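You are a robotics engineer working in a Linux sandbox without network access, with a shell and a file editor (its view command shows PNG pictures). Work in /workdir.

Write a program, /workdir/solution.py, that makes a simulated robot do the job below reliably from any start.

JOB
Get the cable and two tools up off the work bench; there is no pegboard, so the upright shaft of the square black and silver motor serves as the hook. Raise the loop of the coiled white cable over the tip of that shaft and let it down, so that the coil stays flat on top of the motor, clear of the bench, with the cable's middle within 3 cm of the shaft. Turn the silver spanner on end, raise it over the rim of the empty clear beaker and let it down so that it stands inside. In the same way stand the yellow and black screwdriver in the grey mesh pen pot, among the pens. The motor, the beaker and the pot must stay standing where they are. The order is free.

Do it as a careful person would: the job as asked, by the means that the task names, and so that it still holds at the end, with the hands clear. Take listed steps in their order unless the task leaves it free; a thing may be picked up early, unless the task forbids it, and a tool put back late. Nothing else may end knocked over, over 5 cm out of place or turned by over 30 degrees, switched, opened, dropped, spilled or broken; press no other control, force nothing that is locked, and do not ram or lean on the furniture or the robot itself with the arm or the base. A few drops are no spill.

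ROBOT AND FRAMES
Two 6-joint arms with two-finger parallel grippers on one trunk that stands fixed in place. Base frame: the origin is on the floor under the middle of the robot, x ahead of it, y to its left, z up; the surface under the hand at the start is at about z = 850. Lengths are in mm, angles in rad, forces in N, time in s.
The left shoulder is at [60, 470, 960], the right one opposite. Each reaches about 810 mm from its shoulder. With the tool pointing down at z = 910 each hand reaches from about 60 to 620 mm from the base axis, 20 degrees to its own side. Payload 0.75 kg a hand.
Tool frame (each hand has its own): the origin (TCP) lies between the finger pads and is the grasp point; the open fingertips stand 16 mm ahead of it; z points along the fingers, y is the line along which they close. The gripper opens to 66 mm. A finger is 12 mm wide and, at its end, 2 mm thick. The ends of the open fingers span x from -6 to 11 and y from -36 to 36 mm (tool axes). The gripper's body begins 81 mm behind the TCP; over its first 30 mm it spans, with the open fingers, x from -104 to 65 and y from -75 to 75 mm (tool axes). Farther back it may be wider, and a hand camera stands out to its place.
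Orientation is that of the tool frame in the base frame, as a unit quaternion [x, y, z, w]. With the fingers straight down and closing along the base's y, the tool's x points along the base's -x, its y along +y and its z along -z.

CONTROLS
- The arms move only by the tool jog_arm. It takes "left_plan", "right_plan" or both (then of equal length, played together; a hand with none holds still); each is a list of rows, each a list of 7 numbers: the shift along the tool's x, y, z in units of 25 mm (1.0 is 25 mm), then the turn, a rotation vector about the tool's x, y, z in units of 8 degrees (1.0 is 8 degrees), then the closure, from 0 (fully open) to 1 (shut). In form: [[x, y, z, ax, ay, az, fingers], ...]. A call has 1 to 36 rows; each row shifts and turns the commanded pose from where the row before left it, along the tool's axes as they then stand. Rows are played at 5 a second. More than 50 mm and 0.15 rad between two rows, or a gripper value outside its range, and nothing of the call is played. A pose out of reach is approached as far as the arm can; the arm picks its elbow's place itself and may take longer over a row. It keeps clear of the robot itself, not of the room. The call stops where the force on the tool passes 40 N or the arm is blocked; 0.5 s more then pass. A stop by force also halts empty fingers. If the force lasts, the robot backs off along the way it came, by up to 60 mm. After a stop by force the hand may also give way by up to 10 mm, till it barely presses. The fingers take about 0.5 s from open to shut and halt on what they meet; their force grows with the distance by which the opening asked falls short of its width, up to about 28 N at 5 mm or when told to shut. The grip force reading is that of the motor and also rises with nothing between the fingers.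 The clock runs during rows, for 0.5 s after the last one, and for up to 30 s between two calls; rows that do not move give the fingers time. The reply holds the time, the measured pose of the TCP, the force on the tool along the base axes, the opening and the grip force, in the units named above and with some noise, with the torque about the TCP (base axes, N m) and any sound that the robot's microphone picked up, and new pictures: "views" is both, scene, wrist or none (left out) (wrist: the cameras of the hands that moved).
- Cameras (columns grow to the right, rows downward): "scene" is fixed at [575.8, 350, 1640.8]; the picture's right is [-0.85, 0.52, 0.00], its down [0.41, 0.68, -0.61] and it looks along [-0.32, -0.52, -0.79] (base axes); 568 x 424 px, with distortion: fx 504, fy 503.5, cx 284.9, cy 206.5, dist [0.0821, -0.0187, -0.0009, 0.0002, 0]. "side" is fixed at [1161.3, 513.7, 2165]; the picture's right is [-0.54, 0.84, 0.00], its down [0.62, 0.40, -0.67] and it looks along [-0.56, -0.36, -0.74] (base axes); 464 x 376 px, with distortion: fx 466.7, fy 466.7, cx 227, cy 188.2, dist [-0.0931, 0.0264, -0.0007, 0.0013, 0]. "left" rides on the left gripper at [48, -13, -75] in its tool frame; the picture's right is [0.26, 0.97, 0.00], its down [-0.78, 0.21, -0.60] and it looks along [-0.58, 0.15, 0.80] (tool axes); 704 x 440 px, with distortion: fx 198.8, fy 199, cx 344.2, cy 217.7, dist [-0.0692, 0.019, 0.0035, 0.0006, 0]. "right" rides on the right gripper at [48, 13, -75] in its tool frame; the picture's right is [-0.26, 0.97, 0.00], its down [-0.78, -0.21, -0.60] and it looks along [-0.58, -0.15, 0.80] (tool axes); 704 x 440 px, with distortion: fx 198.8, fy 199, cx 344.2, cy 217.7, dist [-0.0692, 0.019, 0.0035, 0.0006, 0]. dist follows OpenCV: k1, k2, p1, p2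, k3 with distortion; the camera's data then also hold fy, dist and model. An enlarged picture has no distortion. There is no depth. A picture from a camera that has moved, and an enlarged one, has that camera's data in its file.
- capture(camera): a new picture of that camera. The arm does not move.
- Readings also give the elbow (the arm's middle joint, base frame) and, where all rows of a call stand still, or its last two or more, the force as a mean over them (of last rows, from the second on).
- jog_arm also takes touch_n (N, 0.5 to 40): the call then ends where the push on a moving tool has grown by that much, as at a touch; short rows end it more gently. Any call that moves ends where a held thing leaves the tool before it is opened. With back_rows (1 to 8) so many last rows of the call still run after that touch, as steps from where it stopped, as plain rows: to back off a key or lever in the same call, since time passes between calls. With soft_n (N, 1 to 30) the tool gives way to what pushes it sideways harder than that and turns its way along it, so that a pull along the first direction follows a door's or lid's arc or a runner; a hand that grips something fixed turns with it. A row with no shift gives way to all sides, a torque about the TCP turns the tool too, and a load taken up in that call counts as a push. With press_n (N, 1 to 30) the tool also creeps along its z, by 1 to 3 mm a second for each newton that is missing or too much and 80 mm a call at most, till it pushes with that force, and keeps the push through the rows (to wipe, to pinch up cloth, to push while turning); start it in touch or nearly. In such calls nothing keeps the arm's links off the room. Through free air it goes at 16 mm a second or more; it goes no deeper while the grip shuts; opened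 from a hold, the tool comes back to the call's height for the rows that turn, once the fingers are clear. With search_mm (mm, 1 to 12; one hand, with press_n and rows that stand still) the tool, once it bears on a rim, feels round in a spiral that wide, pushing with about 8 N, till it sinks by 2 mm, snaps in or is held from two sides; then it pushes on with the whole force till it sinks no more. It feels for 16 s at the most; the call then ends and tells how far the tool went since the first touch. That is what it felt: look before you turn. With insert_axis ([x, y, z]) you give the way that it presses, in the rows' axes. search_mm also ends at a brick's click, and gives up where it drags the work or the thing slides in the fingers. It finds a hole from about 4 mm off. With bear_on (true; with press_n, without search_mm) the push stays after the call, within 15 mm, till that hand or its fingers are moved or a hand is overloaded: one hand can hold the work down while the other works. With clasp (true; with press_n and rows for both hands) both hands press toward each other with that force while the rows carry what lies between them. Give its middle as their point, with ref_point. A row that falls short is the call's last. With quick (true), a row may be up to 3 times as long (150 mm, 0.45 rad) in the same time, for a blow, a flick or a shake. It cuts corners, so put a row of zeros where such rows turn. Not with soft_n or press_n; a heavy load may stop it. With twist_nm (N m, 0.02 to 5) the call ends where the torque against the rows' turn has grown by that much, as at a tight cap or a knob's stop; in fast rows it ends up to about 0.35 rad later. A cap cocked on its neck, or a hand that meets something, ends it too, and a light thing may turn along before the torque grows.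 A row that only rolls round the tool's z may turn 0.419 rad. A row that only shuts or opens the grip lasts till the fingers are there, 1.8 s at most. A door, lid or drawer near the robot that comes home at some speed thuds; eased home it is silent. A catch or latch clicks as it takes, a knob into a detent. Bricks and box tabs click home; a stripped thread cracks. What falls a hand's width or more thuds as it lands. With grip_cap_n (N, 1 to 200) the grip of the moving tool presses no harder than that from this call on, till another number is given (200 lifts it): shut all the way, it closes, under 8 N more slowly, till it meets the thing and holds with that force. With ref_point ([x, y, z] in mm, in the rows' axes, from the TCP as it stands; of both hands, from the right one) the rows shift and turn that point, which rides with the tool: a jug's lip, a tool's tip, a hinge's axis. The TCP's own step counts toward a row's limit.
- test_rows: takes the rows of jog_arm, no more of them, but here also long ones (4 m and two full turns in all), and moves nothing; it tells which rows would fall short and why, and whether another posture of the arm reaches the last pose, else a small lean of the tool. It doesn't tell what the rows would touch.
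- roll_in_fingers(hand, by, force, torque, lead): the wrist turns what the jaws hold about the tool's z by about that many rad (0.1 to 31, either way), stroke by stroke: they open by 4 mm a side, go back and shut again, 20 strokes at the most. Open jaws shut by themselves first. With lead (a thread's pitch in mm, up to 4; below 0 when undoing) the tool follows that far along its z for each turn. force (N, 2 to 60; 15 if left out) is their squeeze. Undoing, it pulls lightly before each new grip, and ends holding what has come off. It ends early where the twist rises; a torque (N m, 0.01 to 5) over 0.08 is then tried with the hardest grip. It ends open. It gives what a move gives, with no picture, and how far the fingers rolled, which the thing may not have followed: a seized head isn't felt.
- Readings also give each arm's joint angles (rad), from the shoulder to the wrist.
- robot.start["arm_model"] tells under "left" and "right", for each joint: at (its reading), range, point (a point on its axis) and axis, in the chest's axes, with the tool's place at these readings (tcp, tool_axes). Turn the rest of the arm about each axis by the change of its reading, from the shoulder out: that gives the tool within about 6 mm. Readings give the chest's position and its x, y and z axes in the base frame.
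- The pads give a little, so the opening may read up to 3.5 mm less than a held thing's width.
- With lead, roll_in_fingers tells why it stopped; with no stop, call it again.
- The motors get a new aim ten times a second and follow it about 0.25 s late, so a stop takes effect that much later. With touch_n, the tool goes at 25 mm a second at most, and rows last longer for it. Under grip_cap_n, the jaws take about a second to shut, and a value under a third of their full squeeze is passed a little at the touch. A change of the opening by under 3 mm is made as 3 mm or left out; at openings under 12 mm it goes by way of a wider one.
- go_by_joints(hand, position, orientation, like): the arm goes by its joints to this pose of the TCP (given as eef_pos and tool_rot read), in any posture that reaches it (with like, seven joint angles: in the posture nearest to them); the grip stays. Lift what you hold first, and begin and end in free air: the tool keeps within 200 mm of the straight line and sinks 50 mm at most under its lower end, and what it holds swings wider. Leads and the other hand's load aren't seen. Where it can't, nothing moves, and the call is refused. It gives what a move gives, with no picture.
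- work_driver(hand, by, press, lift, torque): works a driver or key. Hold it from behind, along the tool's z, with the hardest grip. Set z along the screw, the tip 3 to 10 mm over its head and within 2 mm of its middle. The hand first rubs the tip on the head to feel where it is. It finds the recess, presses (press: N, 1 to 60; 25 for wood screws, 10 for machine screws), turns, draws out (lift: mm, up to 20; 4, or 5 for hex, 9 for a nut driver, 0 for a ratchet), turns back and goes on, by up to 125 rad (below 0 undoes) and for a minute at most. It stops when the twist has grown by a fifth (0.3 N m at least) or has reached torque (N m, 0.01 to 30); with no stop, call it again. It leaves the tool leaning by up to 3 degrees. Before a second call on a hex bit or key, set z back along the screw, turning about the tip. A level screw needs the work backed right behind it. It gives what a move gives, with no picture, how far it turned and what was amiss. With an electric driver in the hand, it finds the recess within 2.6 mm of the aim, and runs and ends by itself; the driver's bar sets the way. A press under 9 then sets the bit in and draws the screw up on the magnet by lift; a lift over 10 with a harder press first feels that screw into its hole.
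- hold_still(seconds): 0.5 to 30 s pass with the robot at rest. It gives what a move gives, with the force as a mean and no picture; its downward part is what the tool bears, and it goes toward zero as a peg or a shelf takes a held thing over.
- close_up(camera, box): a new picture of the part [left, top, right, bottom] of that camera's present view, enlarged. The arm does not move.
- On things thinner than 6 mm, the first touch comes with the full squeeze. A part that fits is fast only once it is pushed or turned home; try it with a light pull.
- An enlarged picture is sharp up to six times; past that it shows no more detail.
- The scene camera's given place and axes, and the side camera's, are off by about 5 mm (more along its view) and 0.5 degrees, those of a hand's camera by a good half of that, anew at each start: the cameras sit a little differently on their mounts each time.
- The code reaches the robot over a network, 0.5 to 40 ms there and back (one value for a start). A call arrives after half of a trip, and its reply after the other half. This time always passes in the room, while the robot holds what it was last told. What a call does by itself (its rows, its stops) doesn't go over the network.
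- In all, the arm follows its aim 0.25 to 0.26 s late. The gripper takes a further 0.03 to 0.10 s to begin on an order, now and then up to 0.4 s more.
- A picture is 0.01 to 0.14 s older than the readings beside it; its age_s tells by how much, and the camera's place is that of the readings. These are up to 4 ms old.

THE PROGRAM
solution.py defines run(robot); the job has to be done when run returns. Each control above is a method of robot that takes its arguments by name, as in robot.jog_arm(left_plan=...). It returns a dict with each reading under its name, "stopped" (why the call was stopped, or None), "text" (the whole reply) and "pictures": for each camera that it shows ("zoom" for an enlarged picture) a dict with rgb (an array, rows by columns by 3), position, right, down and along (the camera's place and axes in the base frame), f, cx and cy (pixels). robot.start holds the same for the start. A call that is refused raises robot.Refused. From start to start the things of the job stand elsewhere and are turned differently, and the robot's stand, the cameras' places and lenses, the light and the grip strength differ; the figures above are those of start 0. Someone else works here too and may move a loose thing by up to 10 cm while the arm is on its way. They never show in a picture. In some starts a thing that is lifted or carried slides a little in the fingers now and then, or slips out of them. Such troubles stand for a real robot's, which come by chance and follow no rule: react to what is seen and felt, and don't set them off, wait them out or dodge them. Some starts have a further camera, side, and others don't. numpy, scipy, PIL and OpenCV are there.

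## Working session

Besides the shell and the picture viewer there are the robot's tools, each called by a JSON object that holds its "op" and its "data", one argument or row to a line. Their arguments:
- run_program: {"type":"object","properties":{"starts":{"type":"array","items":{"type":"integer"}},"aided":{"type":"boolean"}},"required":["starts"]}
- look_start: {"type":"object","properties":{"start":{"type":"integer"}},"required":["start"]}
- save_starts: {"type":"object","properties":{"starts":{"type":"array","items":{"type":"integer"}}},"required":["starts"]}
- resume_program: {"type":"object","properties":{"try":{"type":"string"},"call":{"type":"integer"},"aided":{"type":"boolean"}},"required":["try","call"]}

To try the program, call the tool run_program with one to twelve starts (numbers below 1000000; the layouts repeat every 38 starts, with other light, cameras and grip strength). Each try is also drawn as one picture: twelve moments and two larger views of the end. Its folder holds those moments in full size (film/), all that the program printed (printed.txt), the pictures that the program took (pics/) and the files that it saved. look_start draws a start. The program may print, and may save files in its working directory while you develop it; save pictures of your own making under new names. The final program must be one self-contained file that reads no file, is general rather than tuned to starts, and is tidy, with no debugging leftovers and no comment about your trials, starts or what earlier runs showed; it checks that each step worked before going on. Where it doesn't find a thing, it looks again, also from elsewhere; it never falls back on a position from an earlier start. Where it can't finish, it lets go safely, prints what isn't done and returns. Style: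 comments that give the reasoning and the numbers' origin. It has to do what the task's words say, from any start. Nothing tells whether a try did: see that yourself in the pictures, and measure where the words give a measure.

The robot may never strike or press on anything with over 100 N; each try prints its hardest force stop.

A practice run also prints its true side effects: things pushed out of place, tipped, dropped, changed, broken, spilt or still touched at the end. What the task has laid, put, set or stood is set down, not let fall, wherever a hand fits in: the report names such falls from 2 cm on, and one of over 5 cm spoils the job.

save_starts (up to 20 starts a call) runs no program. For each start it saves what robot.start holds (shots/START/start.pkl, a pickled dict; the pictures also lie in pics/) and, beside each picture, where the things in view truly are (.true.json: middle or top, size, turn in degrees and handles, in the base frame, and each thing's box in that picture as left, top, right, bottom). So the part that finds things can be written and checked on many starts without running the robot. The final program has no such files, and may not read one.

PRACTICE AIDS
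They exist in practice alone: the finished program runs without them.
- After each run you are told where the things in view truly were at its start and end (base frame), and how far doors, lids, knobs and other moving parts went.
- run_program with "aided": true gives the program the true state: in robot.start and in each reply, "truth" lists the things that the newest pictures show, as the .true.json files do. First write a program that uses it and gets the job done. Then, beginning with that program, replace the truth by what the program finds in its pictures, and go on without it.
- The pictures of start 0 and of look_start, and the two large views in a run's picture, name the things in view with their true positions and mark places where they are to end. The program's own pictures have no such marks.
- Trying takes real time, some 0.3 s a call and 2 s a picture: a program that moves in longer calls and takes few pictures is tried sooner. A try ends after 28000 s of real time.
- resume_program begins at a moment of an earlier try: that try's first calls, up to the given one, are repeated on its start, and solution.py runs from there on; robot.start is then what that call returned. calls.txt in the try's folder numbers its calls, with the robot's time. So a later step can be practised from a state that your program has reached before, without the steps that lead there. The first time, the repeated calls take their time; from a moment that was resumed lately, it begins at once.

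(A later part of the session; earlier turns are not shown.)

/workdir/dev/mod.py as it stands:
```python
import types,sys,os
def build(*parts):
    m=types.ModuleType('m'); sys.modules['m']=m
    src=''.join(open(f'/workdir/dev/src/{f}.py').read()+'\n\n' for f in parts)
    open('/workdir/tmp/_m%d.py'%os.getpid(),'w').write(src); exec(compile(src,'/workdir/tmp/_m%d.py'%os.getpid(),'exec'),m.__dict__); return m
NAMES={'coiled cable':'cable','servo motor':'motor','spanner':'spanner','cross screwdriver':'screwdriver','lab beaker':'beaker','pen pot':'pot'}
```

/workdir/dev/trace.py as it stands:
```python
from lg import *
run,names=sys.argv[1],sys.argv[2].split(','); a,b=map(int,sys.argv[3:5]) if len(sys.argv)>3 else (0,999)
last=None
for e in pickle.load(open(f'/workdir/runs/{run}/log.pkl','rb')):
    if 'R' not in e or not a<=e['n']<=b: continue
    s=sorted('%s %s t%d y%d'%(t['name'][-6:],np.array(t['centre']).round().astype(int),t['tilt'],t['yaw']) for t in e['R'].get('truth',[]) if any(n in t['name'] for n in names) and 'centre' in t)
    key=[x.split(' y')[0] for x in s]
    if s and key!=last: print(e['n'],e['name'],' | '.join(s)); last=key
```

{"op": "run_program", "data": {
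  "starts": [316,322,337,301,309,325,343,332,319,327],
  "aided": true
}}

```text
start 316: the program ran to its end; ended at 256 s after 148 calls; force stops 0; side effects: none; picture: runs/034_start316/film.png
truly, at the start (base frame, mm): coiled cable middle [247.0, -74.0, 857.0], turned -90.0 degrees; servo motor middle [345.0, -101.0, 897.0], turned -142.0 degrees; spanner middle [333.0, -312.0, 854.0], turned -88.0 degrees; beaker top [437.0, -234.0, 854.0], turned -124.0 degrees; cross screwdriver middle [312.0, 211.0, 865.0], turned -30.0 degrees; pen pot top [390.0, 43.0, 854.0], turned -135.0 degrees; ballpoint pen middle [363.0, 50.0, 924.0], turned -135.0 degrees; ballpoint pen middle [397.0, 16.0, 924.0], turned -136.0 degrees; ballpoint pen middle [410.0, 63.0, 924.0], turned -135.0 degrees; pen pot middle [390.0, 43.0, 899.0], turned -135.0 degrees; lab beaker middle [438.0, -233.0, 897.0], turned -124.0 degrees; wooden ball middle [500.0, 99.0, 879.0], turned -90.0 degrees; turntable switch middle [522.0, -230.0, 905.0], turned to -25.0 degrees (shut -25.0, open 25.0); blue ball middle [500.0, 175.0, 882.0], turned -90.0 degrees; red ball middle [500.0, 251.0, 884.0], turned -90.0 degrees; ball tray middle [538.0, 175.0, 863.0], turned -90.0 degrees
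truly, at the end (base frame, mm): coiled cable middle [342.0, -96.0, 927.0], turned 137.0 degrees; servo motor middle [345.0, -101.0, 897.0], turned -142.0 degrees; spanner middle [446.0, -217.0, 928.0], turned -104.0 degrees; beaker top [437.0, -234.0, 854.0], turned -124.0 degrees; cross screwdriver middle [380.0, 28.0, 944.0], turned 94.0 degrees; pen pot top [390.0, 43.0, 854.0], turned -135.0 degrees; hex key middle [308.0, -500.0, 853.0], turned -90.0 degrees; touch meter switch middle [533.0, -522.0, 910.0], turned to 25.0 degrees (shut -25.0, open 25.0); speed dial middle [528.0, -380.0, 910.0], turned to -50.0 degrees (shut -50.0, open 50.0); ballpoint pen middle [363.0, 50.0, 924.0], turned -135.0 degrees; zero button middle [529.0, -615.0, 909.0], slid to -0.0 (shut 0.0, open 4.0); lab beaker middle [438.0, -233.0, 897.0], turned -124.0 degrees; ballpoint pen middle [410.0, 63.0, 924.0], turned -135.0 degrees; jar lid middle [290.0, 630.0, 949.0], turned -90.0 degrees; red ball middle [500.0, 251.0, 884.0], turned -90.0 degrees; pen pot middle [390.0, 43.0, 899.0], turned -135.0 degrees
truly, parts that move: turntable switch turns from -25 (shut) to 25 (open) degrees: -25 at the start, -25 to -25 on the way, -25 at the end; speed dial turns from -50 (shut) to 50 (open) degrees: -50 at the start, -50 to -50 on the way, -50 at the end; reset button slides from 0 (shut) to 4 (open) mm: -0 at the start, -0 to -0 on the way, -0 at the end; touch meter switch turns from -25 (shut) to 25 (open) degrees: 25 at the start, 25 to 25 on the way, 25 at the end; zero button slides from 0 (shut) to 4 (open) mm: -0 at the start, -0 to -0 on the way, -0 at the end; grey bench drawer slides from 0 (shut) to 330 (open) mm: 0 at the start, 0 to 0 on the way, 0 at the end; roll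 timer switch turns from -25 (shut) to 25 (open) degrees: -25 at the start, -25 to -25 on the way, -25 at the end; turntable platter turns from 0 (shut) to 360 (open) degrees: 0 at the start, 0 to 0 on the way, 0 at the end
Setback: the spanner is no longer under the hand.
The cable is in its place at the motor.
The spanner is in its place at the beaker.
The screwdriver is in its place at the pot.

start 322: the program ran to its end; ended at 261 s after 147 calls; force stops 0; side effects: none; picture: runs/034_start322/film.png
truly, at the start (base frame, mm): coiled cable middle [350.0, 14.0, 857.0], turned -90.0 degrees; servo motor middle [429.0, -143.0, 897.0], turned 39.0 degrees; spanner middle [317.0, -205.0, 854.0], turned 91.0 degrees; beaker top [430.0, -329.0, 854.0], turned -138.0 degrees; cross screwdriver middle [332.0, 172.0, 865.0], turned 172.0 degrees; pen pot top [440.0, 57.0, 854.0], turned -90.0 degrees; ballpoint pen middle [416.0, 43.0, 924.0], turned -90.0 degrees; ballpoint pen middle [440.0, 85.0, 924.0], turned -90.0 degrees; lab beaker middle [431.0, -328.0, 897.0], turned -138.0 degrees; turntable switch middle [522.0, -180.0, 905.0], turned to -25.0 degrees (shut -25.0, open 25.0); ballpoint pen middle [464.0, 43.0, 924.0], turned -90.0 degrees; pen pot middle [440.0, 57.0, 899.0], turned -90.0 degrees; speed dial middle [528.0, -330.0, 910.0], turned to -50.0 degrees (shut -50.0, open 50.0); wooden ball middle [552.0, 86.0, 879.0], turned -90.0 degrees; blue ball middle [552.0, 162.0, 882.0], turned -90.0 degrees; reset button middle [630.0, -65.0, 899.0], slid to -0.0 (shut 0.0, open 4.0)
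truly, at the end (base frame, mm): coiled cable middle [428.0, -149.0, 927.0], turned -103.0 degrees; servo motor middle [431.0, -145.0, 897.0], turned 39.0 degrees; spanner middle [442.0, -343.0, 929.0], turned 130.0 degrees; beaker top [430.0, -329.0, 854.0], turned -138.0 degrees; cross screwdriver middle [431.0, 70.0, 944.0], turned -68.0 degrees; pen pot top [440.0, 57.0, 854.0], turned -90.0 degrees; lab beaker middle [431.0, -328.0, 897.0], turned -138.0 degrees; hex key middle [360.0, -513.0, 853.0], turned -90.0 degrees; ballpoint pen middle [416.0, 43.0, 924.0], turned -91.0 degrees; ballpoint pen middle [448.0, 76.0, 920.0], turned -87.0 degrees; speed dial middle [528.0, -330.0, 910.0], turned to -50.0 degrees (shut -50.0, open 50.0); turntable switch middle [522.0, -180.0, 905.0], turned to -25.0 degrees (shut -25.0, open 25.0); pen pot middle [440.0, 57.0, 899.0], turned -90.0 degrees; ballpoint pen middle [464.0, 43.0, 924.0], turned -90.0 degrees; jar lid middle [290.0, 680.0, 949.0], turned -90.0 degrees; bench scale tare button middle [514.0, 445.0, 869.0], slid to -0.0 (shut 0.0, open 2.0)
truly, parts that move: turntable switch turns from -25 (shut) to 25 (open) degrees: -25 at the start, -25 to -25 on the way, -25 at the end; speed dial turns from -50 (shut) to 50 (open) degrees: -50 at the start, -50 to -50 on the way, -50 at the end; reset button slides from 0 (shut) to 4 (open) mm: -0 at the start, -0 to -0 on the way, -0 at the end; touch meter switch turns from -25 (shut) to 25 (open) degrees: 25 at the start, 25 to 25 on the way, 25 at the end; turntable platter turns from 0 (shut) to 360 (open) degrees: 0 at the start, 0 to 0 on the way, 0 at the end; bench scale tare button slides from 0 (shut) to 2 (open) mm: -0 at the start, -0 to -0 on the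 way, -0 at the end; roll timer switch turns from -25 (shut) to 25 (open) degrees: -25 at the start, -25 to -25 on the way, -25 at the end; grey bench drawer slides from 0 (shut) to 330 (open) mm: 0 at the start, 0 to 0 on the way, 0 at the end
The cable is in its place at the motor.
The spanner is in its place at the beaker.
The screwdriver is in its place at the pot.

start 337: the program ran to its end; ended at 323 s after 195 calls; force stops 0; side effects: none; picture: runs/034_start337/film.png
truly, at the start (base frame, mm): coiled cable middle [401.0, 43.0, 857.0], turned -90.0 degrees; servo motor middle [453.0, -123.0, 897.0], turned -176.0 degrees; spanner middle [276.0, -332.0, 854.0], turned -87.0 degrees; beaker top [386.0, -296.0, 854.0], turned 32.0 degrees; cross screwdriver middle [257.0, 189.0, 865.0], turned 89.0 degrees; pen pot top [382.0, 161.0, 854.0], turned 178.0 degrees; ballpoint pen middle [367.0, 137.0, 924.0], turned 178.0 degrees; lab beaker middle [384.0, -297.0, 897.0], turned 32.0 degrees; ballpoint pen middle [368.0, 186.0, 924.0], turned 179.0 degrees; ballpoint pen middle [410.0, 160.0, 924.0], turned 178.0 degrees; pen pot middle [382.0, 161.0, 899.0], turned 178.0 degrees; turntable switch middle [522.0, -230.0, 905.0], turned to -25.0 degrees (shut -25.0, open 25.0); speed dial middle [528.0, -380.0, 910.0], turned to -50.0 degrees (shut -50.0, open 50.0); wooden ball middle [505.0, 99.0, 879.0], turned -90.0 degrees; blue ball middle [505.0, 175.0, 882.0], turned -90.0 degrees; hex key middle [313.0, -500.0, 853.0], turned -90.0 degrees
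truly, at the end (base frame, mm): coiled cable middle [449.0, -132.0, 927.0], turned -107.0 degrees; servo motor middle [453.0, -123.0, 897.0], turned -175.0 degrees; spanner middle [401.0, -285.0, 929.0], turned -139.0 degrees; cross screwdriver middle [380.0, 140.0, 941.0], turned 72.0 degrees; pen pot top [382.0, 161.0, 854.0], turned 178.0 degrees; ballpoint pen middle [367.0, 184.0, 924.0], turned 178.0 degrees; ballpoint pen middle [367.0, 145.0, 921.0], turned 90.0 degrees; lab beaker middle [384.0, -297.0, 897.0], turned 32.0 degrees; ballpoint pen middle [409.0, 156.0, 924.0], turned 178.0 degrees; pen pot middle [382.0, 161.0, 899.0], turned 178.0 degrees; hex key middle [313.0, -500.0, 853.0], turned -90.0 degrees; jar lid middle [290.0, 630.0, 949.0], turned -90.0 degrees; red ball middle [505.0, 251.0, 884.0], turned -90.0 degrees; speed dial middle [528.0, -380.0, 910.0], turned to -50.0 degrees (shut -50.0, open 50.0); turntable switch middle [522.0, -230.0, 905.0], turned to -25.0 degrees (shut -25.0, open 25.0); bead jar middle [290.0, 630.0, 901.0], turned -90.0 degrees
truly, parts that move: turntable switch turns from -25 (shut) to 25 (open) degrees: -25 at the start, -25 to -25 on the way, -25 at the end; speed dial turns from -50 (shut) to 50 (open) degrees: -50 at the start, -50 to -50 on the way, -50 at the end; touch meter switch turns from -25 (shut) to 25 (open) degrees: 25 at the start, 25 to 25 on the way, 25 at the end; reset button slides from 0 (shut) to 4 (open) mm: -0 at the start, -0 to -0 on the way, -0 at the end; roll timer switch turns from -25 (shut) to 25 (open) degrees: -25 at the start, -25 to -25 on the way, -25 at the end; turntable platter turns from 0 (shut) to 360 (open) degrees: 0 at the start, 0 to 0 on the way, 0 at the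 end
Setback: the cable is not between the fingers.
Setback: the right arm was stopped in row 6 (right hand): the held thing left the tool; the commanded pose is now the measured one.
The cable is in its place at the motor.
The spanner is in its place at the beaker.
The screwdriver is in its place at the pot.

start 301: the program ran to its end; ended at 238 s after 132 calls; force stops 0; side effects: none; picture: runs/034_start301/film.png
truly, at the start (base frame, mm): coiled cable middle [303.0, -69.0, 857.0], turned -90.0 degrees; servo motor middle [471.0, -84.0, 897.0], turned 147.0 degrees; spanner middle [305.0, -264.0, 854.0], turned 88.0 degrees; beaker top [411.0, -189.0, 854.0], turned -144.0 degrees; cross screwdriver middle [354.0, 205.0, 865.0], turned 23.0 degrees; pen pot top [346.0, 49.0, 854.0], turned 100.0 degrees; ballpoint pen middle [320.0, 59.0, 924.0], turned 99.0 degrees; ballpoint pen middle [351.0, 21.0, 924.0], turned 100.0 degrees; ballpoint pen middle [367.0, 67.0, 924.0], turned 100.0 degrees; pen pot middle [346.0, 49.0, 899.0], turned 100.0 degrees; lab beaker middle [412.0, -188.0, 897.0], turned -144.0 degrees; wooden ball middle [519.0, 99.0, 879.0], turned -90.0 degrees; blue ball middle [519.0, 175.0, 882.0], turned -90.0 degrees; turntable switch middle [572.0, -230.0, 905.0], turned to -25.0 degrees (shut -25.0, open 25.0); red ball middle [519.0, 251.0, 884.0], turned -90.0 degrees; ball tray middle [557.0, 175.0, 863.0], turned -90.0 degrees
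truly, at the end (base frame, mm): coiled cable middle [478.0, -95.0, 927.0], turned -63.0 degrees; servo motor middle [471.0, -84.0, 897.0], turned 146.0 degrees; spanner middle [425.0, -200.0, 929.0], turned 154.0 degrees; beaker top [411.0, -189.0, 854.0], turned -144.0 degrees; cross screwdriver middle [331.0, 59.0, 946.0], turned -115.0 degrees; pen pot top [342.0, 41.0, 854.0], turned 103.0 degrees; ballpoint pen middle [315.0, 49.0, 924.0], turned 103.0 degrees; lab beaker middle [412.0, -188.0, 897.0], turned -144.0 degrees; ballpoint pen middle [362.0, 60.0, 924.0], turned 104.0 degrees; hex key middle [327.0, -500.0, 853.0], turned -90.0 degrees; pen pot middle [342.0, 41.0, 899.0], turned 103.0 degrees; ballpoint pen middle [348.0, 14.0, 924.0], turned 103.0 degrees; red ball middle [519.0, 251.0, 884.0], turned -90.0 degrees; blue ball middle [519.0, 175.0, 882.0], turned -90.0 degrees
truly, parts that move: turntable switch turns from -25 (shut) to 25 (open) degrees: -25 at the start, -25 to -25 on the way, -25 at the end; speed dial turns from -50 (shut) to 50 (open) degrees: -50 at the start, -50 to -50 on the way, -50 at the end; grey bench drawer slides from 0 (shut) to 330 (open) mm: 0 at the start, 0 to 0 on the way, 0 at the end; roll timer switch turns from -25 (shut) to 25 (open) degrees: -25 at the start, -25 to -25 on the way, -25 at the end; reset button slides from 0 (shut) to 4 (open) mm: -0 at the start, -0 to -0 on the way, -0 at the end; touch meter switch turns from -25 (shut) to 25 (open) degrees: 25 at the start, 25 to 25 on the way, 25 at the end; turntable platter turns from 0 (shut) to 360 (open) degrees: 0 at the start, 0 to 0 on the way, 0 at the end
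The cable is in its place at the motor.
The spanner is in its place at the beaker.
The screwdriver is in its place at the pot.

start 309: the program ran to its end; ended at 290 s after 160 calls; force stops 0; side effects: none; picture: runs/034_start309/film.png
truly, at the start (base frame, mm): coiled cable middle [337.0, 4.0, 857.0], turned -90.0 degrees; servo motor middle [355.0, -112.0, 897.0], turned 1.0 degrees; spanner middle [275.0, -165.0, 854.0], turned -104.0 degrees; beaker top [406.0, -212.0, 854.0], turned -106.0 degrees; cross screwdriver middle [257.0, 230.0, 865.0], turned -92.0 degrees; pen pot top [353.0, 186.0, 854.0], turned 0.0 degrees; ballpoint pen middle [325.0, 186.0, 924.0], turned 0.0 degrees; ballpoint pen middle [367.0, 162.0, 924.0], turned 0.0 degrees; ballpoint pen middle [367.0, 210.0, 924.0], turned -1.0 degrees; pen pot middle [353.0, 186.0, 899.0], turned 0.0 degrees; lab beaker middle [406.0, -210.0, 897.0], turned -106.0 degrees; wooden ball middle [502.0, 149.0, 879.0], turned -90.0 degrees; turntable switch middle [522.0, -180.0, 905.0], turned to -25.0 degrees (shut -25.0, open 25.0); blue ball middle [502.0, 225.0, 882.0], turned -90.0 degrees; red ball middle [502.0, 301.0, 884.0], turned -90.0 degrees; speed dial middle [528.0, -330.0, 910.0], turned to -50.0 degrees (shut -50.0, open 50.0)
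truly, at the end (base frame, mm): coiled cable middle [363.0, -104.0, 927.0], turned 44.0 degrees; servo motor middle [355.0, -112.0, 897.0], turned 1.0 degrees; spanner middle [425.0, -209.0, 930.0], turned 0.0 degrees; beaker top [406.0, -212.0, 854.0], turned -106.0 degrees; cross screwdriver middle [341.0, 199.0, 942.0], turned -44.0 degrees; pen pot top [353.0, 186.0, 854.0], turned 0.0 degrees; ballpoint pen middle [325.0, 185.0, 924.0], turned 0.0 degrees; ballpoint pen middle [368.0, 210.0, 924.0], turned -1.0 degrees; ballpoint pen middle [364.0, 161.0, 924.0], turned 0.0 degrees; pen pot middle [353.0, 186.0, 899.0], turned 0.0 degrees; lab beaker middle [406.0, -210.0, 897.0], turned -106.0 degrees; hex key middle [310.0, -450.0, 853.0], turned -90.0 degrees; red ball middle [502.0, 301.0, 884.0], turned -90.0 degrees; speed dial middle [528.0, -330.0, 910.0], turned to -50.0 degrees (shut -50.0, open 50.0); blue ball middle [502.0, 225.0, 882.0], turned -90.0 degrees; turntable switch middle [522.0, -180.0, 905.0], turned to -25.0 degrees (shut -25.0, open 25.0)
truly, parts that move: turntable switch turns from -25 (shut) to 25 (open) degrees: -25 at the start, -25 to -25 on the way, -25 at the end; speed dial turns from -50 (shut) to 50 (open) degrees: -50 at the start, -50 to -50 on the way, -50 at the end; reset button slides from 0 (shut) to 4 (open) mm: -0 at the start, -0 to -0 on the way, -0 at the end; roll timer switch turns from -25 (shut) to 25 (open) degrees: -25 at the start, -25 to -25 on the way, -25 at the end; touch meter switch turns from -25 (shut) to 25 (open) degrees: 25 at the start, 25 to 25 on the way, 25 at the end; turntable platter turns from 0 (shut) to 360 (open) degrees: 0 at the start, 0 to 0 on the way, 0 at the end; bench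 scale tare button slides from 0 (shut) to 2 (open) mm: -0 at the start, -0 to -0 on the way, -0 at the end
Setback: the cable is no longer under the hand.
The cable is in its place at the motor.
The spanner is in its place at the beaker.
The screwdriver is in its place at the pot.

start 325: the program ran to its end; ended at 263 s after 152 calls; force stops 0; side effects: none; picture: runs/034_start325/film.png
truly, at the start (base frame, mm): coiled cable middle [262.0, -55.0, 857.0], turned -90.0 degrees; servo motor middle [379.0, -215.0, 897.0], turned 44.0 degrees; spanner middle [377.0, -284.0, 854.0], turned -180.0 degrees; beaker top [461.0, -469.0, 854.0], turned 59.0 degrees; cross screwdriver middle [409.0, 151.0, 865.0], turned 86.0 degrees; pen pot top [431.0, -20.0, 854.0], turned 67.0 degrees; jar lid middle [290.0, 580.0, 949.0], turned -90.0 degrees; chequered calibration board middle [420.0, 580.0, 913.0], turned -90.0 degrees; bead jar middle [290.0, 580.0, 901.0], turned -90.0 degrees; slotted board foot middle [420.0, 580.0, 865.0], turned -90.0 degrees; turntable switch middle [522.0, -280.0, 905.0], turned to -25.0 degrees (shut -25.0, open 25.0); ballpoint pen middle [420.0, -46.0, 924.0], turned 67.0 degrees; bench scale middle [600.0, 400.0, 859.0], turned -90.0 degrees; lab beaker middle [460.0, -471.0, 897.0], turned 59.0 degrees; speed dial middle [528.0, -430.0, 910.0], turned to -50.0 degrees (shut -50.0, open 50.0); ballpoint pen middle [414.0, 3.0, 924.0], turned 67.0 degrees
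truly, at the end (base frame, mm): coiled cable middle [390.0, -212.0, 927.0], turned 33.0 degrees; servo motor middle [379.0, -215.0, 897.0], turned 44.0 degrees; spanner middle [477.0, -463.0, 929.0], turned -152.0 degrees; beaker top [460.0, -469.0, 854.0], turned 59.0 degrees; cross screwdriver middle [444.0, -9.0, 944.0], turned -152.0 degrees; pen pot top [432.0, -20.0, 854.0], turned 66.0 degrees; ballpoint pen middle [417.0, -42.0, 924.0], turned 67.0 degrees; lab beaker middle [459.0, -470.0, 897.0], turned 59.0 degrees; turntable switch middle [522.0, -280.0, 905.0], turned to -25.0 degrees (shut -25.0, open 25.0); bench scale tare button middle [514.0, 345.0, 869.0], slid to -0.0 (shut 0.0, open 2.0); ballpoint pen middle [435.0, -26.0, 914.0], turned 103.0 degrees; speed dial middle [528.0, -430.0, 910.0], turned to -50.0 degrees (shut -50.0, open 50.0); chequered calibration board middle [420.0, 580.0, 913.0], turned -90.0 degrees; ballpoint pen middle [416.0, 4.0, 924.0], turned 66.0 degrees; pen pot middle [432.0, -20.0, 899.0], turned 66.0 degrees
truly, parts that move: turntable switch turns from -25 (shut) to 25 (open) degrees: -25 at the start, -25 to -25 on the way, -25 at the end; speed dial turns from -50 (shut) to 50 (open) degrees: -50 at the start, -50 to -50 on the way, -50 at the end; reset button slides from 0 (shut) to 4 (open) mm: -0 at the start, -0 to -0 on the way, -0 at the end; bench scale tare button slides from 0 (shut) to 2 (open) mm: -0 at the start, -0 to -0 on the way, -0 at the end; grey bench drawer slides from 0 (shut) to 330 (open) mm: 0 at the start, 0 to 0 on the way, 0 at the end; roll timer switch turns from -25 (shut) to 25 (open) degrees: -25 at the start, -25 to -25 on the way, -25 at the end; turntable platter turns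 from 0 (shut) to 360 (open) degrees: 0 at the start, 0 to 0 on the way, 0 at the end; touch meter switch turns from -25 (shut) to 25 (open) degrees: 25 at the start, 25 to 25 on the way, 25 at the end
Setback: the cable is no longer under the hand.
The cable is in its place at the motor.
The spanner is in its place at the beaker.
The screwdriver is in its place at the pot.

start 343: the program ran to its end; ended at 663 s after 400 calls; force stops 1, the hardest at 45 N; side effects: screwdriver is still touched; screwdriver was dropped, not set down; picture: runs/034_start343/film.png
truly, at the start (base frame, mm): coiled cable middle [264.0, -195.0, 857.0], turned -90.0 degrees; servo motor middle [450.0, -93.0, 897.0], turned -174.0 degrees; spanner middle [312.0, -408.0, 854.0], turned 135.0 degrees; beaker top [436.0, -422.0, 854.0], turned 96.0 degrees; cross screwdriver middle [282.0, 143.0, 865.0], turned -74.0 degrees; pen pot top [422.0, 82.0, 854.0], turned -92.0 degrees; ballpoint pen middle [397.0, 68.0, 924.0], turned -91.0 degrees; ballpoint pen middle [423.0, 110.0, 924.0], turned -92.0 degrees; ballpoint pen middle [446.0, 67.0, 924.0], turned -92.0 degrees; pen pot middle [422.0, 82.0, 899.0], turned -92.0 degrees; lab beaker middle [436.0, -424.0, 897.0], turned 96.0 degrees; speed dial middle [528.0, -380.0, 910.0], turned to -50.0 degrees (shut -50.0, open 50.0); wooden ball middle [552.0, 39.0, 879.0], turned -90.0 degrees; turntable switch middle [522.0, -230.0, 905.0], turned to -25.0 degrees (shut -25.0, open 25.0); blue ball middle [552.0, 115.0, 882.0], turned -90.0 degrees; hex key middle [360.0, -560.0, 853.0], turned -90.0 degrees
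truly, at the end (base frame, mm): coiled cable middle [450.0, -101.0, 927.0], turned -106.0 degrees; servo motor middle [450.0, -93.0, 897.0], turned -174.0 degrees; spanner middle [446.0, -439.0, 930.0], turned -59.0 degrees; beaker top [436.0, -422.0, 854.0], turned 96.0 degrees; pen pot top [422.0, 82.0, 854.0], turned -92.0 degrees; ballpoint pen middle [423.0, 110.0, 924.0], turned -92.0 degrees; lab beaker middle [436.0, -423.0, 897.0], turned 96.0 degrees; ballpoint pen middle [397.0, 68.0, 924.0], turned -91.0 degrees; jar lid middle [290.0, 630.0, 949.0], turned -90.0 degrees; pen pot middle [422.0, 82.0, 899.0], turned -92.0 degrees; ballpoint pen middle [446.0, 67.0, 924.0], turned -92.0 degrees; turntable switch middle [522.0, -230.0, 905.0], turned to -25.0 degrees (shut -25.0, open 25.0); speed dial middle [528.0, -380.0, 910.0], turned to -50.0 degrees (shut -50.0, open 50.0); bead jar middle [290.0, 630.0, 901.0], turned -90.0 degrees; hex key middle [360.0, -560.0, 853.0], turned -90.0 degrees; bench scale tare button middle [514.0, 395.0, 869.0], slid to -0.0 (shut 0.0, open 2.0)
truly, parts that move: speed dial turns from -50 (shut) to 50 (open) degrees: -50 at the start, -50 to -50 on the way, -50 at the end; turntable switch turns from -25 (shut) to 25 (open) degrees: -25 at the start, -25 to -25 on the way, -25 at the end; touch meter switch turns from -25 (shut) to 25 (open) degrees: 25 at the start, 25 to 25 on the way, 25 at the end; bench scale tare button slides from 0 (shut) to 2 (open) mm: -0 at the start, -0 to -0 on the way, -0 at the end; reset button slides from 0 (shut) to 4 (open) mm: -0 at the start, -0 to -0 on the way, -0 at the end; roll timer switch turns from -25 (shut) to 25 (open) degrees: -25 at the start, -25 to -25 on the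 way, -25 at the end; zero button slides from 0 (shut) to 4 (open) mm: -0 at the start, -0 to -0 on the way, -0 at the end; turntable platter turns from 0 (shut) to 360 (open) degrees: 0 at the start, 0 to 0 on the way, 0 at the end
Setback: the left arm was stopped in row 6 (left hand): the held thing left the tool; the commanded pose is now the measured one.
Setback: the screwdriver is nowhere to be seen.
Setback: the screwdriver is nowhere to be seen.
Setback: the screwdriver is nowhere to be seen.
Setback: the screwdriver is nowhere to be seen.
Setback: the screwdriver is nowhere to be seen.
Setback: the screwdriver is nowhere to be seen.
Setback: the screwdriver is nowhere to be seen.
Setback: the screwdriver is nowhere to be seen.
The cable is in its place at the motor.
The spanner is in its place at the beaker.
Not done: the screwdriver is not seen in its place at the pot.

start 332: the program ran to its end; ended at 232 s after 128 calls; force stops 0; side effects: none; picture: runs/034_start332/film.png
truly, at the start (base frame, mm): coiled cable middle [252.0, -6.0, 857.0], turned -90.0 degrees; servo motor middle [500.0, -141.0, 897.0], turned 152.0 degrees; spanner middle [249.0, -312.0, 854.0], turned 85.0 degrees; beaker top [407.0, -244.0, 854.0], turned 100.0 degrees; cross screwdriver middle [325.0, 178.0, 865.0], turned -17.0 degrees; pen pot top [355.0, -65.0, 854.0], turned 11.0 degrees; ballpoint pen middle [364.0, -39.0, 924.0], turned 11.0 degrees; ballpoint pen middle [327.0, -71.0, 924.0], turned 11.0 degrees; ballpoint pen middle [374.0, -86.0, 924.0], turned 12.0 degrees; pen pot middle [355.0, -65.0, 899.0], turned 11.0 degrees; wooden ball middle [487.0, 99.0, 879.0], turned -90.0 degrees; lab beaker middle [407.0, -246.0, 897.0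], turned 100.0 degrees; blue ball middle [487.0, 175.0, 882.0], turned -90.0 degrees; turntable switch middle [522.0, -230.0, 905.0], turned to -25.0 degrees (shut -25.0, open 25.0); red ball middle [487.0, 251.0, 884.0], turned -90.0 degrees; ball tray middle [525.0, 175.0, 863.0], turned -90.0 degrees
truly, at the end (base frame, mm): coiled cable middle [499.0, -134.0, 927.0], turned 101.0 degrees; servo motor middle [500.0, -141.0, 897.0], turned 152.0 degrees; spanner middle [424.0, -253.0, 930.0], turned -31.0 degrees; beaker top [407.0, -244.0, 854.0], turned 100.0 degrees; cross screwdriver middle [340.0, -64.0, 944.0], turned -6.0 degrees; pen pot top [355.0, -65.0, 854.0], turned 12.0 degrees; lab beaker middle [407.0, -246.0, 897.0], turned 100.0 degrees; ballpoint pen middle [337.0, -80.0, 922.0], turned 15.0 degrees; ballpoint pen middle [374.0, -86.0, 924.0], turned 12.0 degrees; hex key middle [295.0, -500.0, 853.0], turned -90.0 degrees; pen pot middle [355.0, -65.0, 899.0], turned 12.0 degrees; ballpoint pen middle [363.0, -39.0, 924.0], turned 11.0 degrees; red ball middle [487.0, 251.0, 884.0], turned -90.0 degrees; turntable switch middle [522.0, -230.0, 905.0], turned to -25.0 degrees (shut -25.0, open 25.0); blue ball middle [487.0, 175.0, 882.0], turned -90.0 degrees; speed dial middle [528.0, -380.0, 910.0], turned to -50.0 degrees (shut -50.0, open 50.0)
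truly, parts that move: turntable switch turns from -25 (shut) to 25 (open) degrees: -25 at the start, -25 to -25 on the way, -25 at the end; speed dial turns from -50 (shut) to 50 (open) degrees: -50 at the start, -50 to -50 on the way, -50 at the end; reset button slides from 0 (shut) to 4 (open) mm: -0 at the start, -0 to -0 on the way, -0 at the end; roll timer switch turns from -25 (shut) to 25 (open) degrees: -25 at the start, -25 to -25 on the way, -25 at the end; turntable platter turns from 0 (shut) to 360 (open) degrees: 0 at the start, 0 to 0 on the way, 0 at the end; touch meter switch turns from -25 (shut) to 25 (open) degrees: 25 at the start, 25 to 25 on the way, 25 at the end
The cable is in its place at the motor.
The spanner is in its place at the beaker.
The screwdriver is in its place at the pot.

start 319: the program ran to its end; ended at 260 s after 156 calls; force stops 0; side effects: none; picture: runs/034_start319/film.png
truly, at the start (base frame, mm): coiled cable middle [374.0, -152.0, 857.0], turned -90.0 degrees; servo motor middle [539.0, -179.0, 897.0], turned 19.0 degrees; spanner middle [296.0, -190.0, 854.0], turned 94.0 degrees; beaker top [397.0, -377.0, 854.0], turned 4.0 degrees; cross screwdriver middle [416.0, 258.0, 865.0], turned 168.0 degrees; pen pot top [489.0, -46.0, 854.0], turned -71.0 degrees; lab beaker middle [395.0, -377.0, 897.0], turned 4.0 degrees; ballpoint pen middle [480.0, -19.0, 924.0], turned -71.0 degrees; ballpoint pen middle [471.0, -67.0, 924.0], turned -70.0 degrees; pen pot middle [489.0, -46.0, 899.0], turned -71.0 degrees; ballpoint pen middle [516.0, -52.0, 924.0], turned -71.0 degrees; turntable switch middle [572.0, -230.0, 905.0], turned to -25.0 degrees (shut -25.0, open 25.0); speed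 dial middle [578.0, -380.0, 910.0], turned to -50.0 degrees (shut -50.0, open 50.0); hex key middle [410.0, -535.0, 853.0], turned -90.0 degrees; touch meter switch middle [583.0, -522.0, 910.0], turned to 25.0 degrees (shut -25.0, open 25.0); wooden ball middle [602.0, 64.0, 879.0], turned -90.0 degrees
truly, at the end (base frame, mm): coiled cable middle [535.0, -186.0, 927.0], turned -119.0 degrees; servo motor middle [539.0, -179.0, 897.0], turned 19.0 degrees; spanner middle [415.0, -382.0, 930.0], turned -18.0 degrees; cross screwdriver middle [473.0, -48.0, 944.0], turned 37.0 degrees; pen pot top [489.0, -46.0, 854.0], turned -71.0 degrees; lab beaker middle [395.0, -377.0, 897.0], turned 4.0 degrees; jar lid middle [340.0, 630.0, 949.0], turned -90.0 degrees; ballpoint pen middle [475.0, -69.0, 923.0], turned -69.0 degrees; hex key middle [410.0, -535.0, 853.0], turned -90.0 degrees; bead jar middle [340.0, 630.0, 901.0], turned -90.0 degrees; turntable switch middle [572.0, -230.0, 905.0], turned to -25.0 degrees (shut -25.0, open 25.0)
truly, parts that move: turntable switch turns from -25 (shut) to 25 (open) degrees: -25 at the start, -25 to -25 on the way, -25 at the end; speed dial turns from -50 (shut) to 50 (open) degrees: -50 at the start, -50 to -50 on the way, -50 at the end; touch meter switch turns from -25 (shut) to 25 (open) degrees: 25 at the start, 25 to 25 on the way, 25 at the end; reset button slides from 0 (shut) to 4 (open) mm: -0 at the start, -0 to -0 on the way, -0 at the end; roll timer switch turns from -25 (shut) to 25 (open) degrees: -25 at the start, -25 to -25 on the way, -25 at the end; turntable platter turns from 0 (shut) to 360 (open) degrees: 0 at the start, 0 to 0 on the way, 0 at the end; zero button slides from 0 (shut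) to 4 (open) mm: -0 at the start, -0 to -0 on the way, -0 at the end; touch meter cup slides from -1 (shut) to 6 (open) mm: 0 at the start, 0 to 0 on the way, 0 at the end
Setback: the spanner is not between the fingers.
The cable is in its place at the motor.
The spanner is in its place at the beaker.
The screwdriver is in its place at the pot.

start 327: the program ran to its end; ended at 266 s after 157 calls; force stops 0; side effects: none; picture: runs/034_start327/film.png
truly, at the start (base frame, mm): coiled cable middle [319.0, 0.0, 857.0], turned -90.0 degrees; servo motor middle [416.0, -72.0, 897.0], turned 43.0 degrees; spanner middle [274.0, -292.0, 854.0], turned 111.0 degrees; cross screwdriver middle [308.0, 333.0, 865.0], turned -107.0 degrees; pen pot top [426.0, 207.0, 854.0], turned 121.0 degrees; ballpoint pen middle [398.0, 207.0, 924.0], turned 120.0 degrees; ballpoint pen middle [440.0, 183.0, 924.0], turned 121.0 degrees; ballpoint pen middle [440.0, 232.0, 924.0], turned 121.0 degrees; pen pot middle [426.0, 207.0, 899.0], turned 121.0 degrees; lab beaker middle [383.0, -346.0, 897.0], turned 93.0 degrees; turntable switch middle [522.0, -230.0, 905.0], turned to -25.0 degrees (shut -25.0, open 25.0); wooden ball middle [552.0, 145.0, 879.0], turned -90.0 degrees; speed dial middle [528.0, -380.0, 910.0], turned to -50.0 degrees (shut -50.0, open 50.0); blue ball middle [552.0, 221.0, 882.0], turned -90.0 degrees; hex key middle [360.0, -454.0, 853.0], turned -90.0 degrees; reset button middle [630.0, -115.0, 899.0], slid to -0.0 (shut 0.0, open 4.0)
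truly, at the end (base frame, mm): coiled cable middle [417.0, -79.0, 927.0], turned -89.0 degrees; servo motor middle [416.0, -72.0, 897.0], turned 43.0 degrees; spanner middle [393.0, -360.0, 929.0], turned 128.0 degrees; cross screwdriver middle [418.0, 212.0, 944.0], turned -107.0 degrees; pen pot top [422.0, 196.0, 854.0], turned 123.0 degrees; ballpoint pen middle [394.0, 195.0, 924.0], turned 122.0 degrees; lab beaker middle [383.0, -345.0, 897.0], turned 93.0 degrees; ballpoint pen middle [445.0, 191.0, 921.0], turned 122.0 degrees; ballpoint pen middle [438.0, 172.0, 924.0], turned 123.0 degrees; pen pot middle [422.0, 196.0, 899.0], turned 123.0 degrees; hex key middle [360.0, -454.0, 853.0], turned -90.0 degrees; jar lid middle [290.0, 630.0, 949.0], turned -90.0 degrees; bead jar middle [290.0, 630.0, 901.0], turned -90.0 degrees; turntable switch middle [522.0, -230.0, 905.0], turned to -25.0 degrees (shut -25.0, open 25.0); speed dial middle [528.0, -380.0, 910.0], turned to -50.0 degrees (shut -50.0, open 50.0); bench scale tare button middle [514.0, 395.0, 869.0], slid to -0.0 (shut 0.0, open 2.0)
truly, parts that move: turntable switch turns from -25 (shut) to 25 (open) degrees: -25 at the start, -25 to -25 on the way, -25 at the end; speed dial turns from -50 (shut) to 50 (open) degrees: -50 at the start, -50 to -50 on the way, -50 at the end; reset button slides from 0 (shut) to 4 (open) mm: -0 at the start, -0 to -0 on the way, -0 at the end; roll timer switch turns from -25 (shut) to 25 (open) degrees: -25 at the start, -25 to -25 on the way, -25 at the end; bench scale tare button slides from 0 (shut) to 2 (open) mm: -0 at the start, -0 to -0 on the way, -0 at the end; grey bench drawer slides from 0 (shut) to 330 (open) mm: 0 at the start, 0 to 0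 on the way, 0 at the end; touch meter switch turns from -25 (shut) to 25 (open) degrees: 25 at the start, 25 to 25 on the way, 25 at the end; turntable platter turns from 0 (shut) to 360 (open) degrees: 0 at the start, 0 to 0 on the way, 0 at the end
Setback: the spanner is not between the fingers.
The cable is in its place at the motor.
The spanner is in its place at the beaker.
The screwdriver is in its place at the pot.
```

View /workdir/runs/034_start343/film.png

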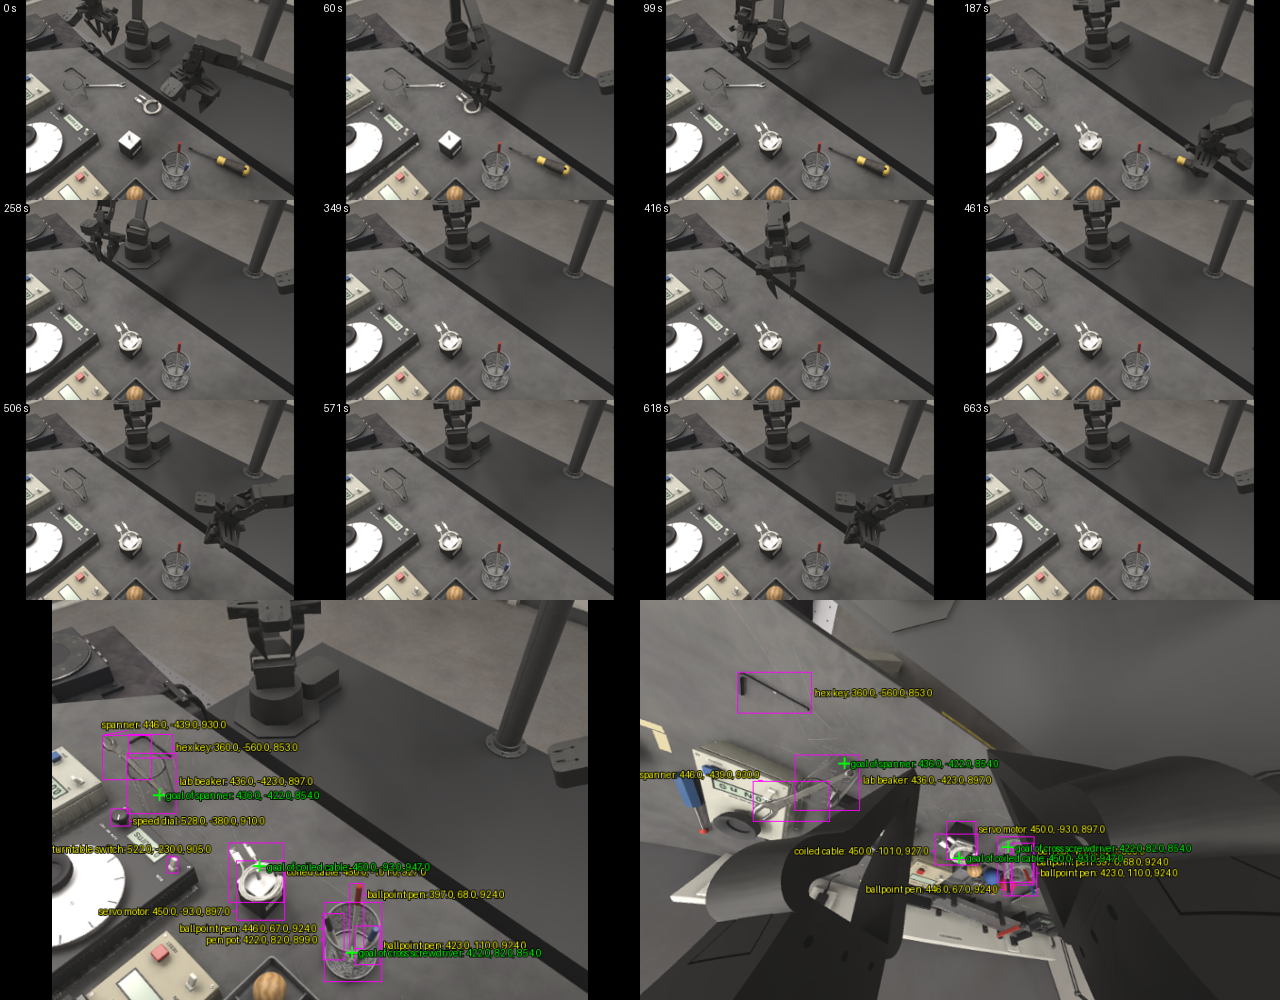

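```bash
cd /workdir/dev; python lg.py 034_start343 85 150 | cut -c1-200 | grep -v "^[0-9]* c[la]" | head -80; python trace.py 034_start343 screwdriver 85 400 | head -30
```

```text
     # standing beaker [[0.64 <444 -417 850 az0 el0>]] 1.00  TRUE [ 436 -423  897] 96
     # standing beaker [[0.62 <431 -418 850 az0 el0>]] 1.00  TRUE [ 436 -423  897] 96
     # in place spanner 0.74  TRUE [ 446 -439  930] -59
91 t175 l 29  d159 c0.06 [ 279.7  152.  1029.5] w 61.9 F [-6.8 11.8 -4.6] 
92 t176 l 1  d5 c0.06 [ 281.1  149.3 1025.6] w 61.9 F [-7.2 12.1 -3.9] 
     # lookout screwdriver True <280 149 865 az-71 el0> [[0.92 <265 142 865 az-70 el0>] [0.92 <266 142 865 az-71 el0>] [0.52 <264 160 865 az99 el0>]] P <281 149 1026 az-72 el0>  TRUE [282 143 865] -74
96 t179 l 4  d82 c0.06 [244.3 203.6 979.6] w 61.9 F [  8.7 -11.4   2.5] 
97 t179 l 1  d9 c0.06 [240.6 209.5 985.6] w 61.9 F [  8.3 -11.9   3.5] 
98 t181 l 6  d70 c0.06 [242.1 208.1 925.7] w 61.9 F [-0.5 -1.9  6.7] 
99 t182 l 1  d10 c0.06 [241.7 209.4 915.8] w 61.9 F [-0.1  0.1  4.4] 
     # hover screwdriver 0.59 0.31 <280 149 865 az-70 el0> <289 154 865 az-72 el0> P <256 216 916 az-70 el0> 0.59  TRUE [282 143 865] -74
101 t183 l 3  d32 c0.06 [252.6 214.2 887. ] w 61.9 F [ 0.1 -2.2  6.6] 
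102 t187 l 16 P d0 c0.06 [253.  214.2 870. ] w 61.9 F [ 0.4 -2.8  7.2] 
103 t189 l 6 P d0 c0.06 [253.3 213.9 868.5] w 61.9 F [-1.9  1.2  4.5] 
104 t190 l 6 P d0 c0.06 [253.3 213.9 868.5] w 61.9 F [-1.1  0.6  4.7] 
     # down screwdriver 2.50 <258 216 866 az-72 el0> <259 215 868 az-72 el0>  TRUE [282 143 865] -74
     # hover screwdriver 0.43 0.27 <280 149 865 az-72 el0> <284 149 865 az-71 el0> P <259 215 866 az-72 el0> 0.43  TRUE [282 143 865] -74
106 t193 l 6 P d0 c1.00 [253.4 214.1 867.7] w 31.5 F [-3.9  2.5  8.8] 
     # shut screwdriver 31.50 <254 215 865 az-72 el0>  TRUE [281 142 866] -71
107 t196 l 11  d130 c1.00 [250.8 218.6 982.7] w 31.7 F [ -0.2  -1.8 -10.1] 
108 t198 l 36  d246 c1.00 [ 251.   218.8 1003.5] w 0.0 F [ 3.3 -4.1  4.9] stopped in row 6 (left hand): the held thing left the tool; the comman
     # print Setback: the left arm was stopped in row 6 (left hand): the held thing left the tool; the commanded pose is now the measured one. 
109 t205 l 29  d150 c1.00 [ 192.4  302.9 1128.7] w 0.0 F [-2.9  2.8 -7.8] 
     # standing motor [[0.61 <457 -92 850 az12 el0>]] 1.00  TRUE [450 -93 897] -174
     # standing motor [[0.73 <446 -92 850 az7 el0>]] 1.00  TRUE [450 -93 897] -174
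     # in place cable 0.83  TRUE [ 450 -101  927] -106
     # standing beaker [[0.63 <443 -417 850 az0 el0>]] 1.00  TRUE [ 436 -423  897] 96
     # standing beaker [[0.64 <431 -418 850 az0 el0>]] 1.00  TRUE [ 436 -423  897] 96
     # in place spanner 0.80  TRUE [ 446 -439  930] -59
122 t221 l 11  d251 c1.00 [ 344.5  128.7 1026.9] w 0.0 F [-4.3  5.7  0.7] 
126 t230 l 11  d247 c1.00 [ 196.3  297.3 1125.3] w 0.0 F [ 5.5 -4.7  0.1] 
127 t231 l 1  d7 c1.00 [ 192.7  301.5 1128.8] w 0.0 F [ 4.  -2.4 -3.4] 
128 t233 l 8  d178 c1.00 [ 318.6  363.4 1026.5] w 0.0 F [ 9.7 -6.   7. ] 
132 t241 l 8  d175 c1.00 [ 192.1  304.3 1131.4] w 0.0 F [ -4.    6.1 -10.6] 
133 t242 l 1  d3 c1.00 [ 193.5  301.6 1130.2] w 0.0 F [ -6.1   4.6 -10.7] 
134 t245 r 11  d251 c0.39 [ 344.4 -128.6 1022.5] w 40.1 F [-3.4 -3.5  2.4] 
138 t255 r 11  d249 c0.39 [ 195.3 -298.3 1123.6] w 40.1 F [ 0.3  1.4 -7.3] 
139 t255 r 1  d7 c0.39 [ 193.3 -301.2 1129.9] w 40.1 F [ 0.8  3.3 -6.6] 
140 t258 r 8  d178 c0.39 [ 319.8 -363.9 1027.9] w 40.1 F [9.1 5.6 4. ] 
144 t267 r 8  d176 c0.39 [ 192.4 -305.  1130.7] w 40.1 F [-3.7 -6.  -9.2] 
145 t267 r 1  d4 c0.39 [ 193.6 -301.1 1130.4] w 40.1 F [-4.8 -5.9 -9.4] 
     # print Setback: the screwdriver is nowhere to be seen. 
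     # standing motor [[0.61 <457 -92 850 az11 el0>]] 1.00  TRUE [450 -93 897] -174
     # standing motor [[0.73 <446 -92 850 az7 el0>]] 1.00  TRUE [450 -93 897] -174
     # in place cable 0.83  TRUE [ 450 -101  927] -106
     # standing beaker [[0.64 <443 -417 850 az0 el0>]] 1.00  TRUE [ 436 -423  897] 96
     # standing beaker [[0.63 <431 -418 850 az0 el0>]] 1.00  TRUE [ 436 -423  897] 96
     # in place spanner 0.73  TRUE [ 446 -439  930] -59
85 close_up driver [282 143 865] t0 y-74
106 jog_arm driver [281 142 866] t5 y-71
107 jog_arm driver [280 149 964] t13 y-70
108 jog_arm driver [108 120  62] t16 y-55
```

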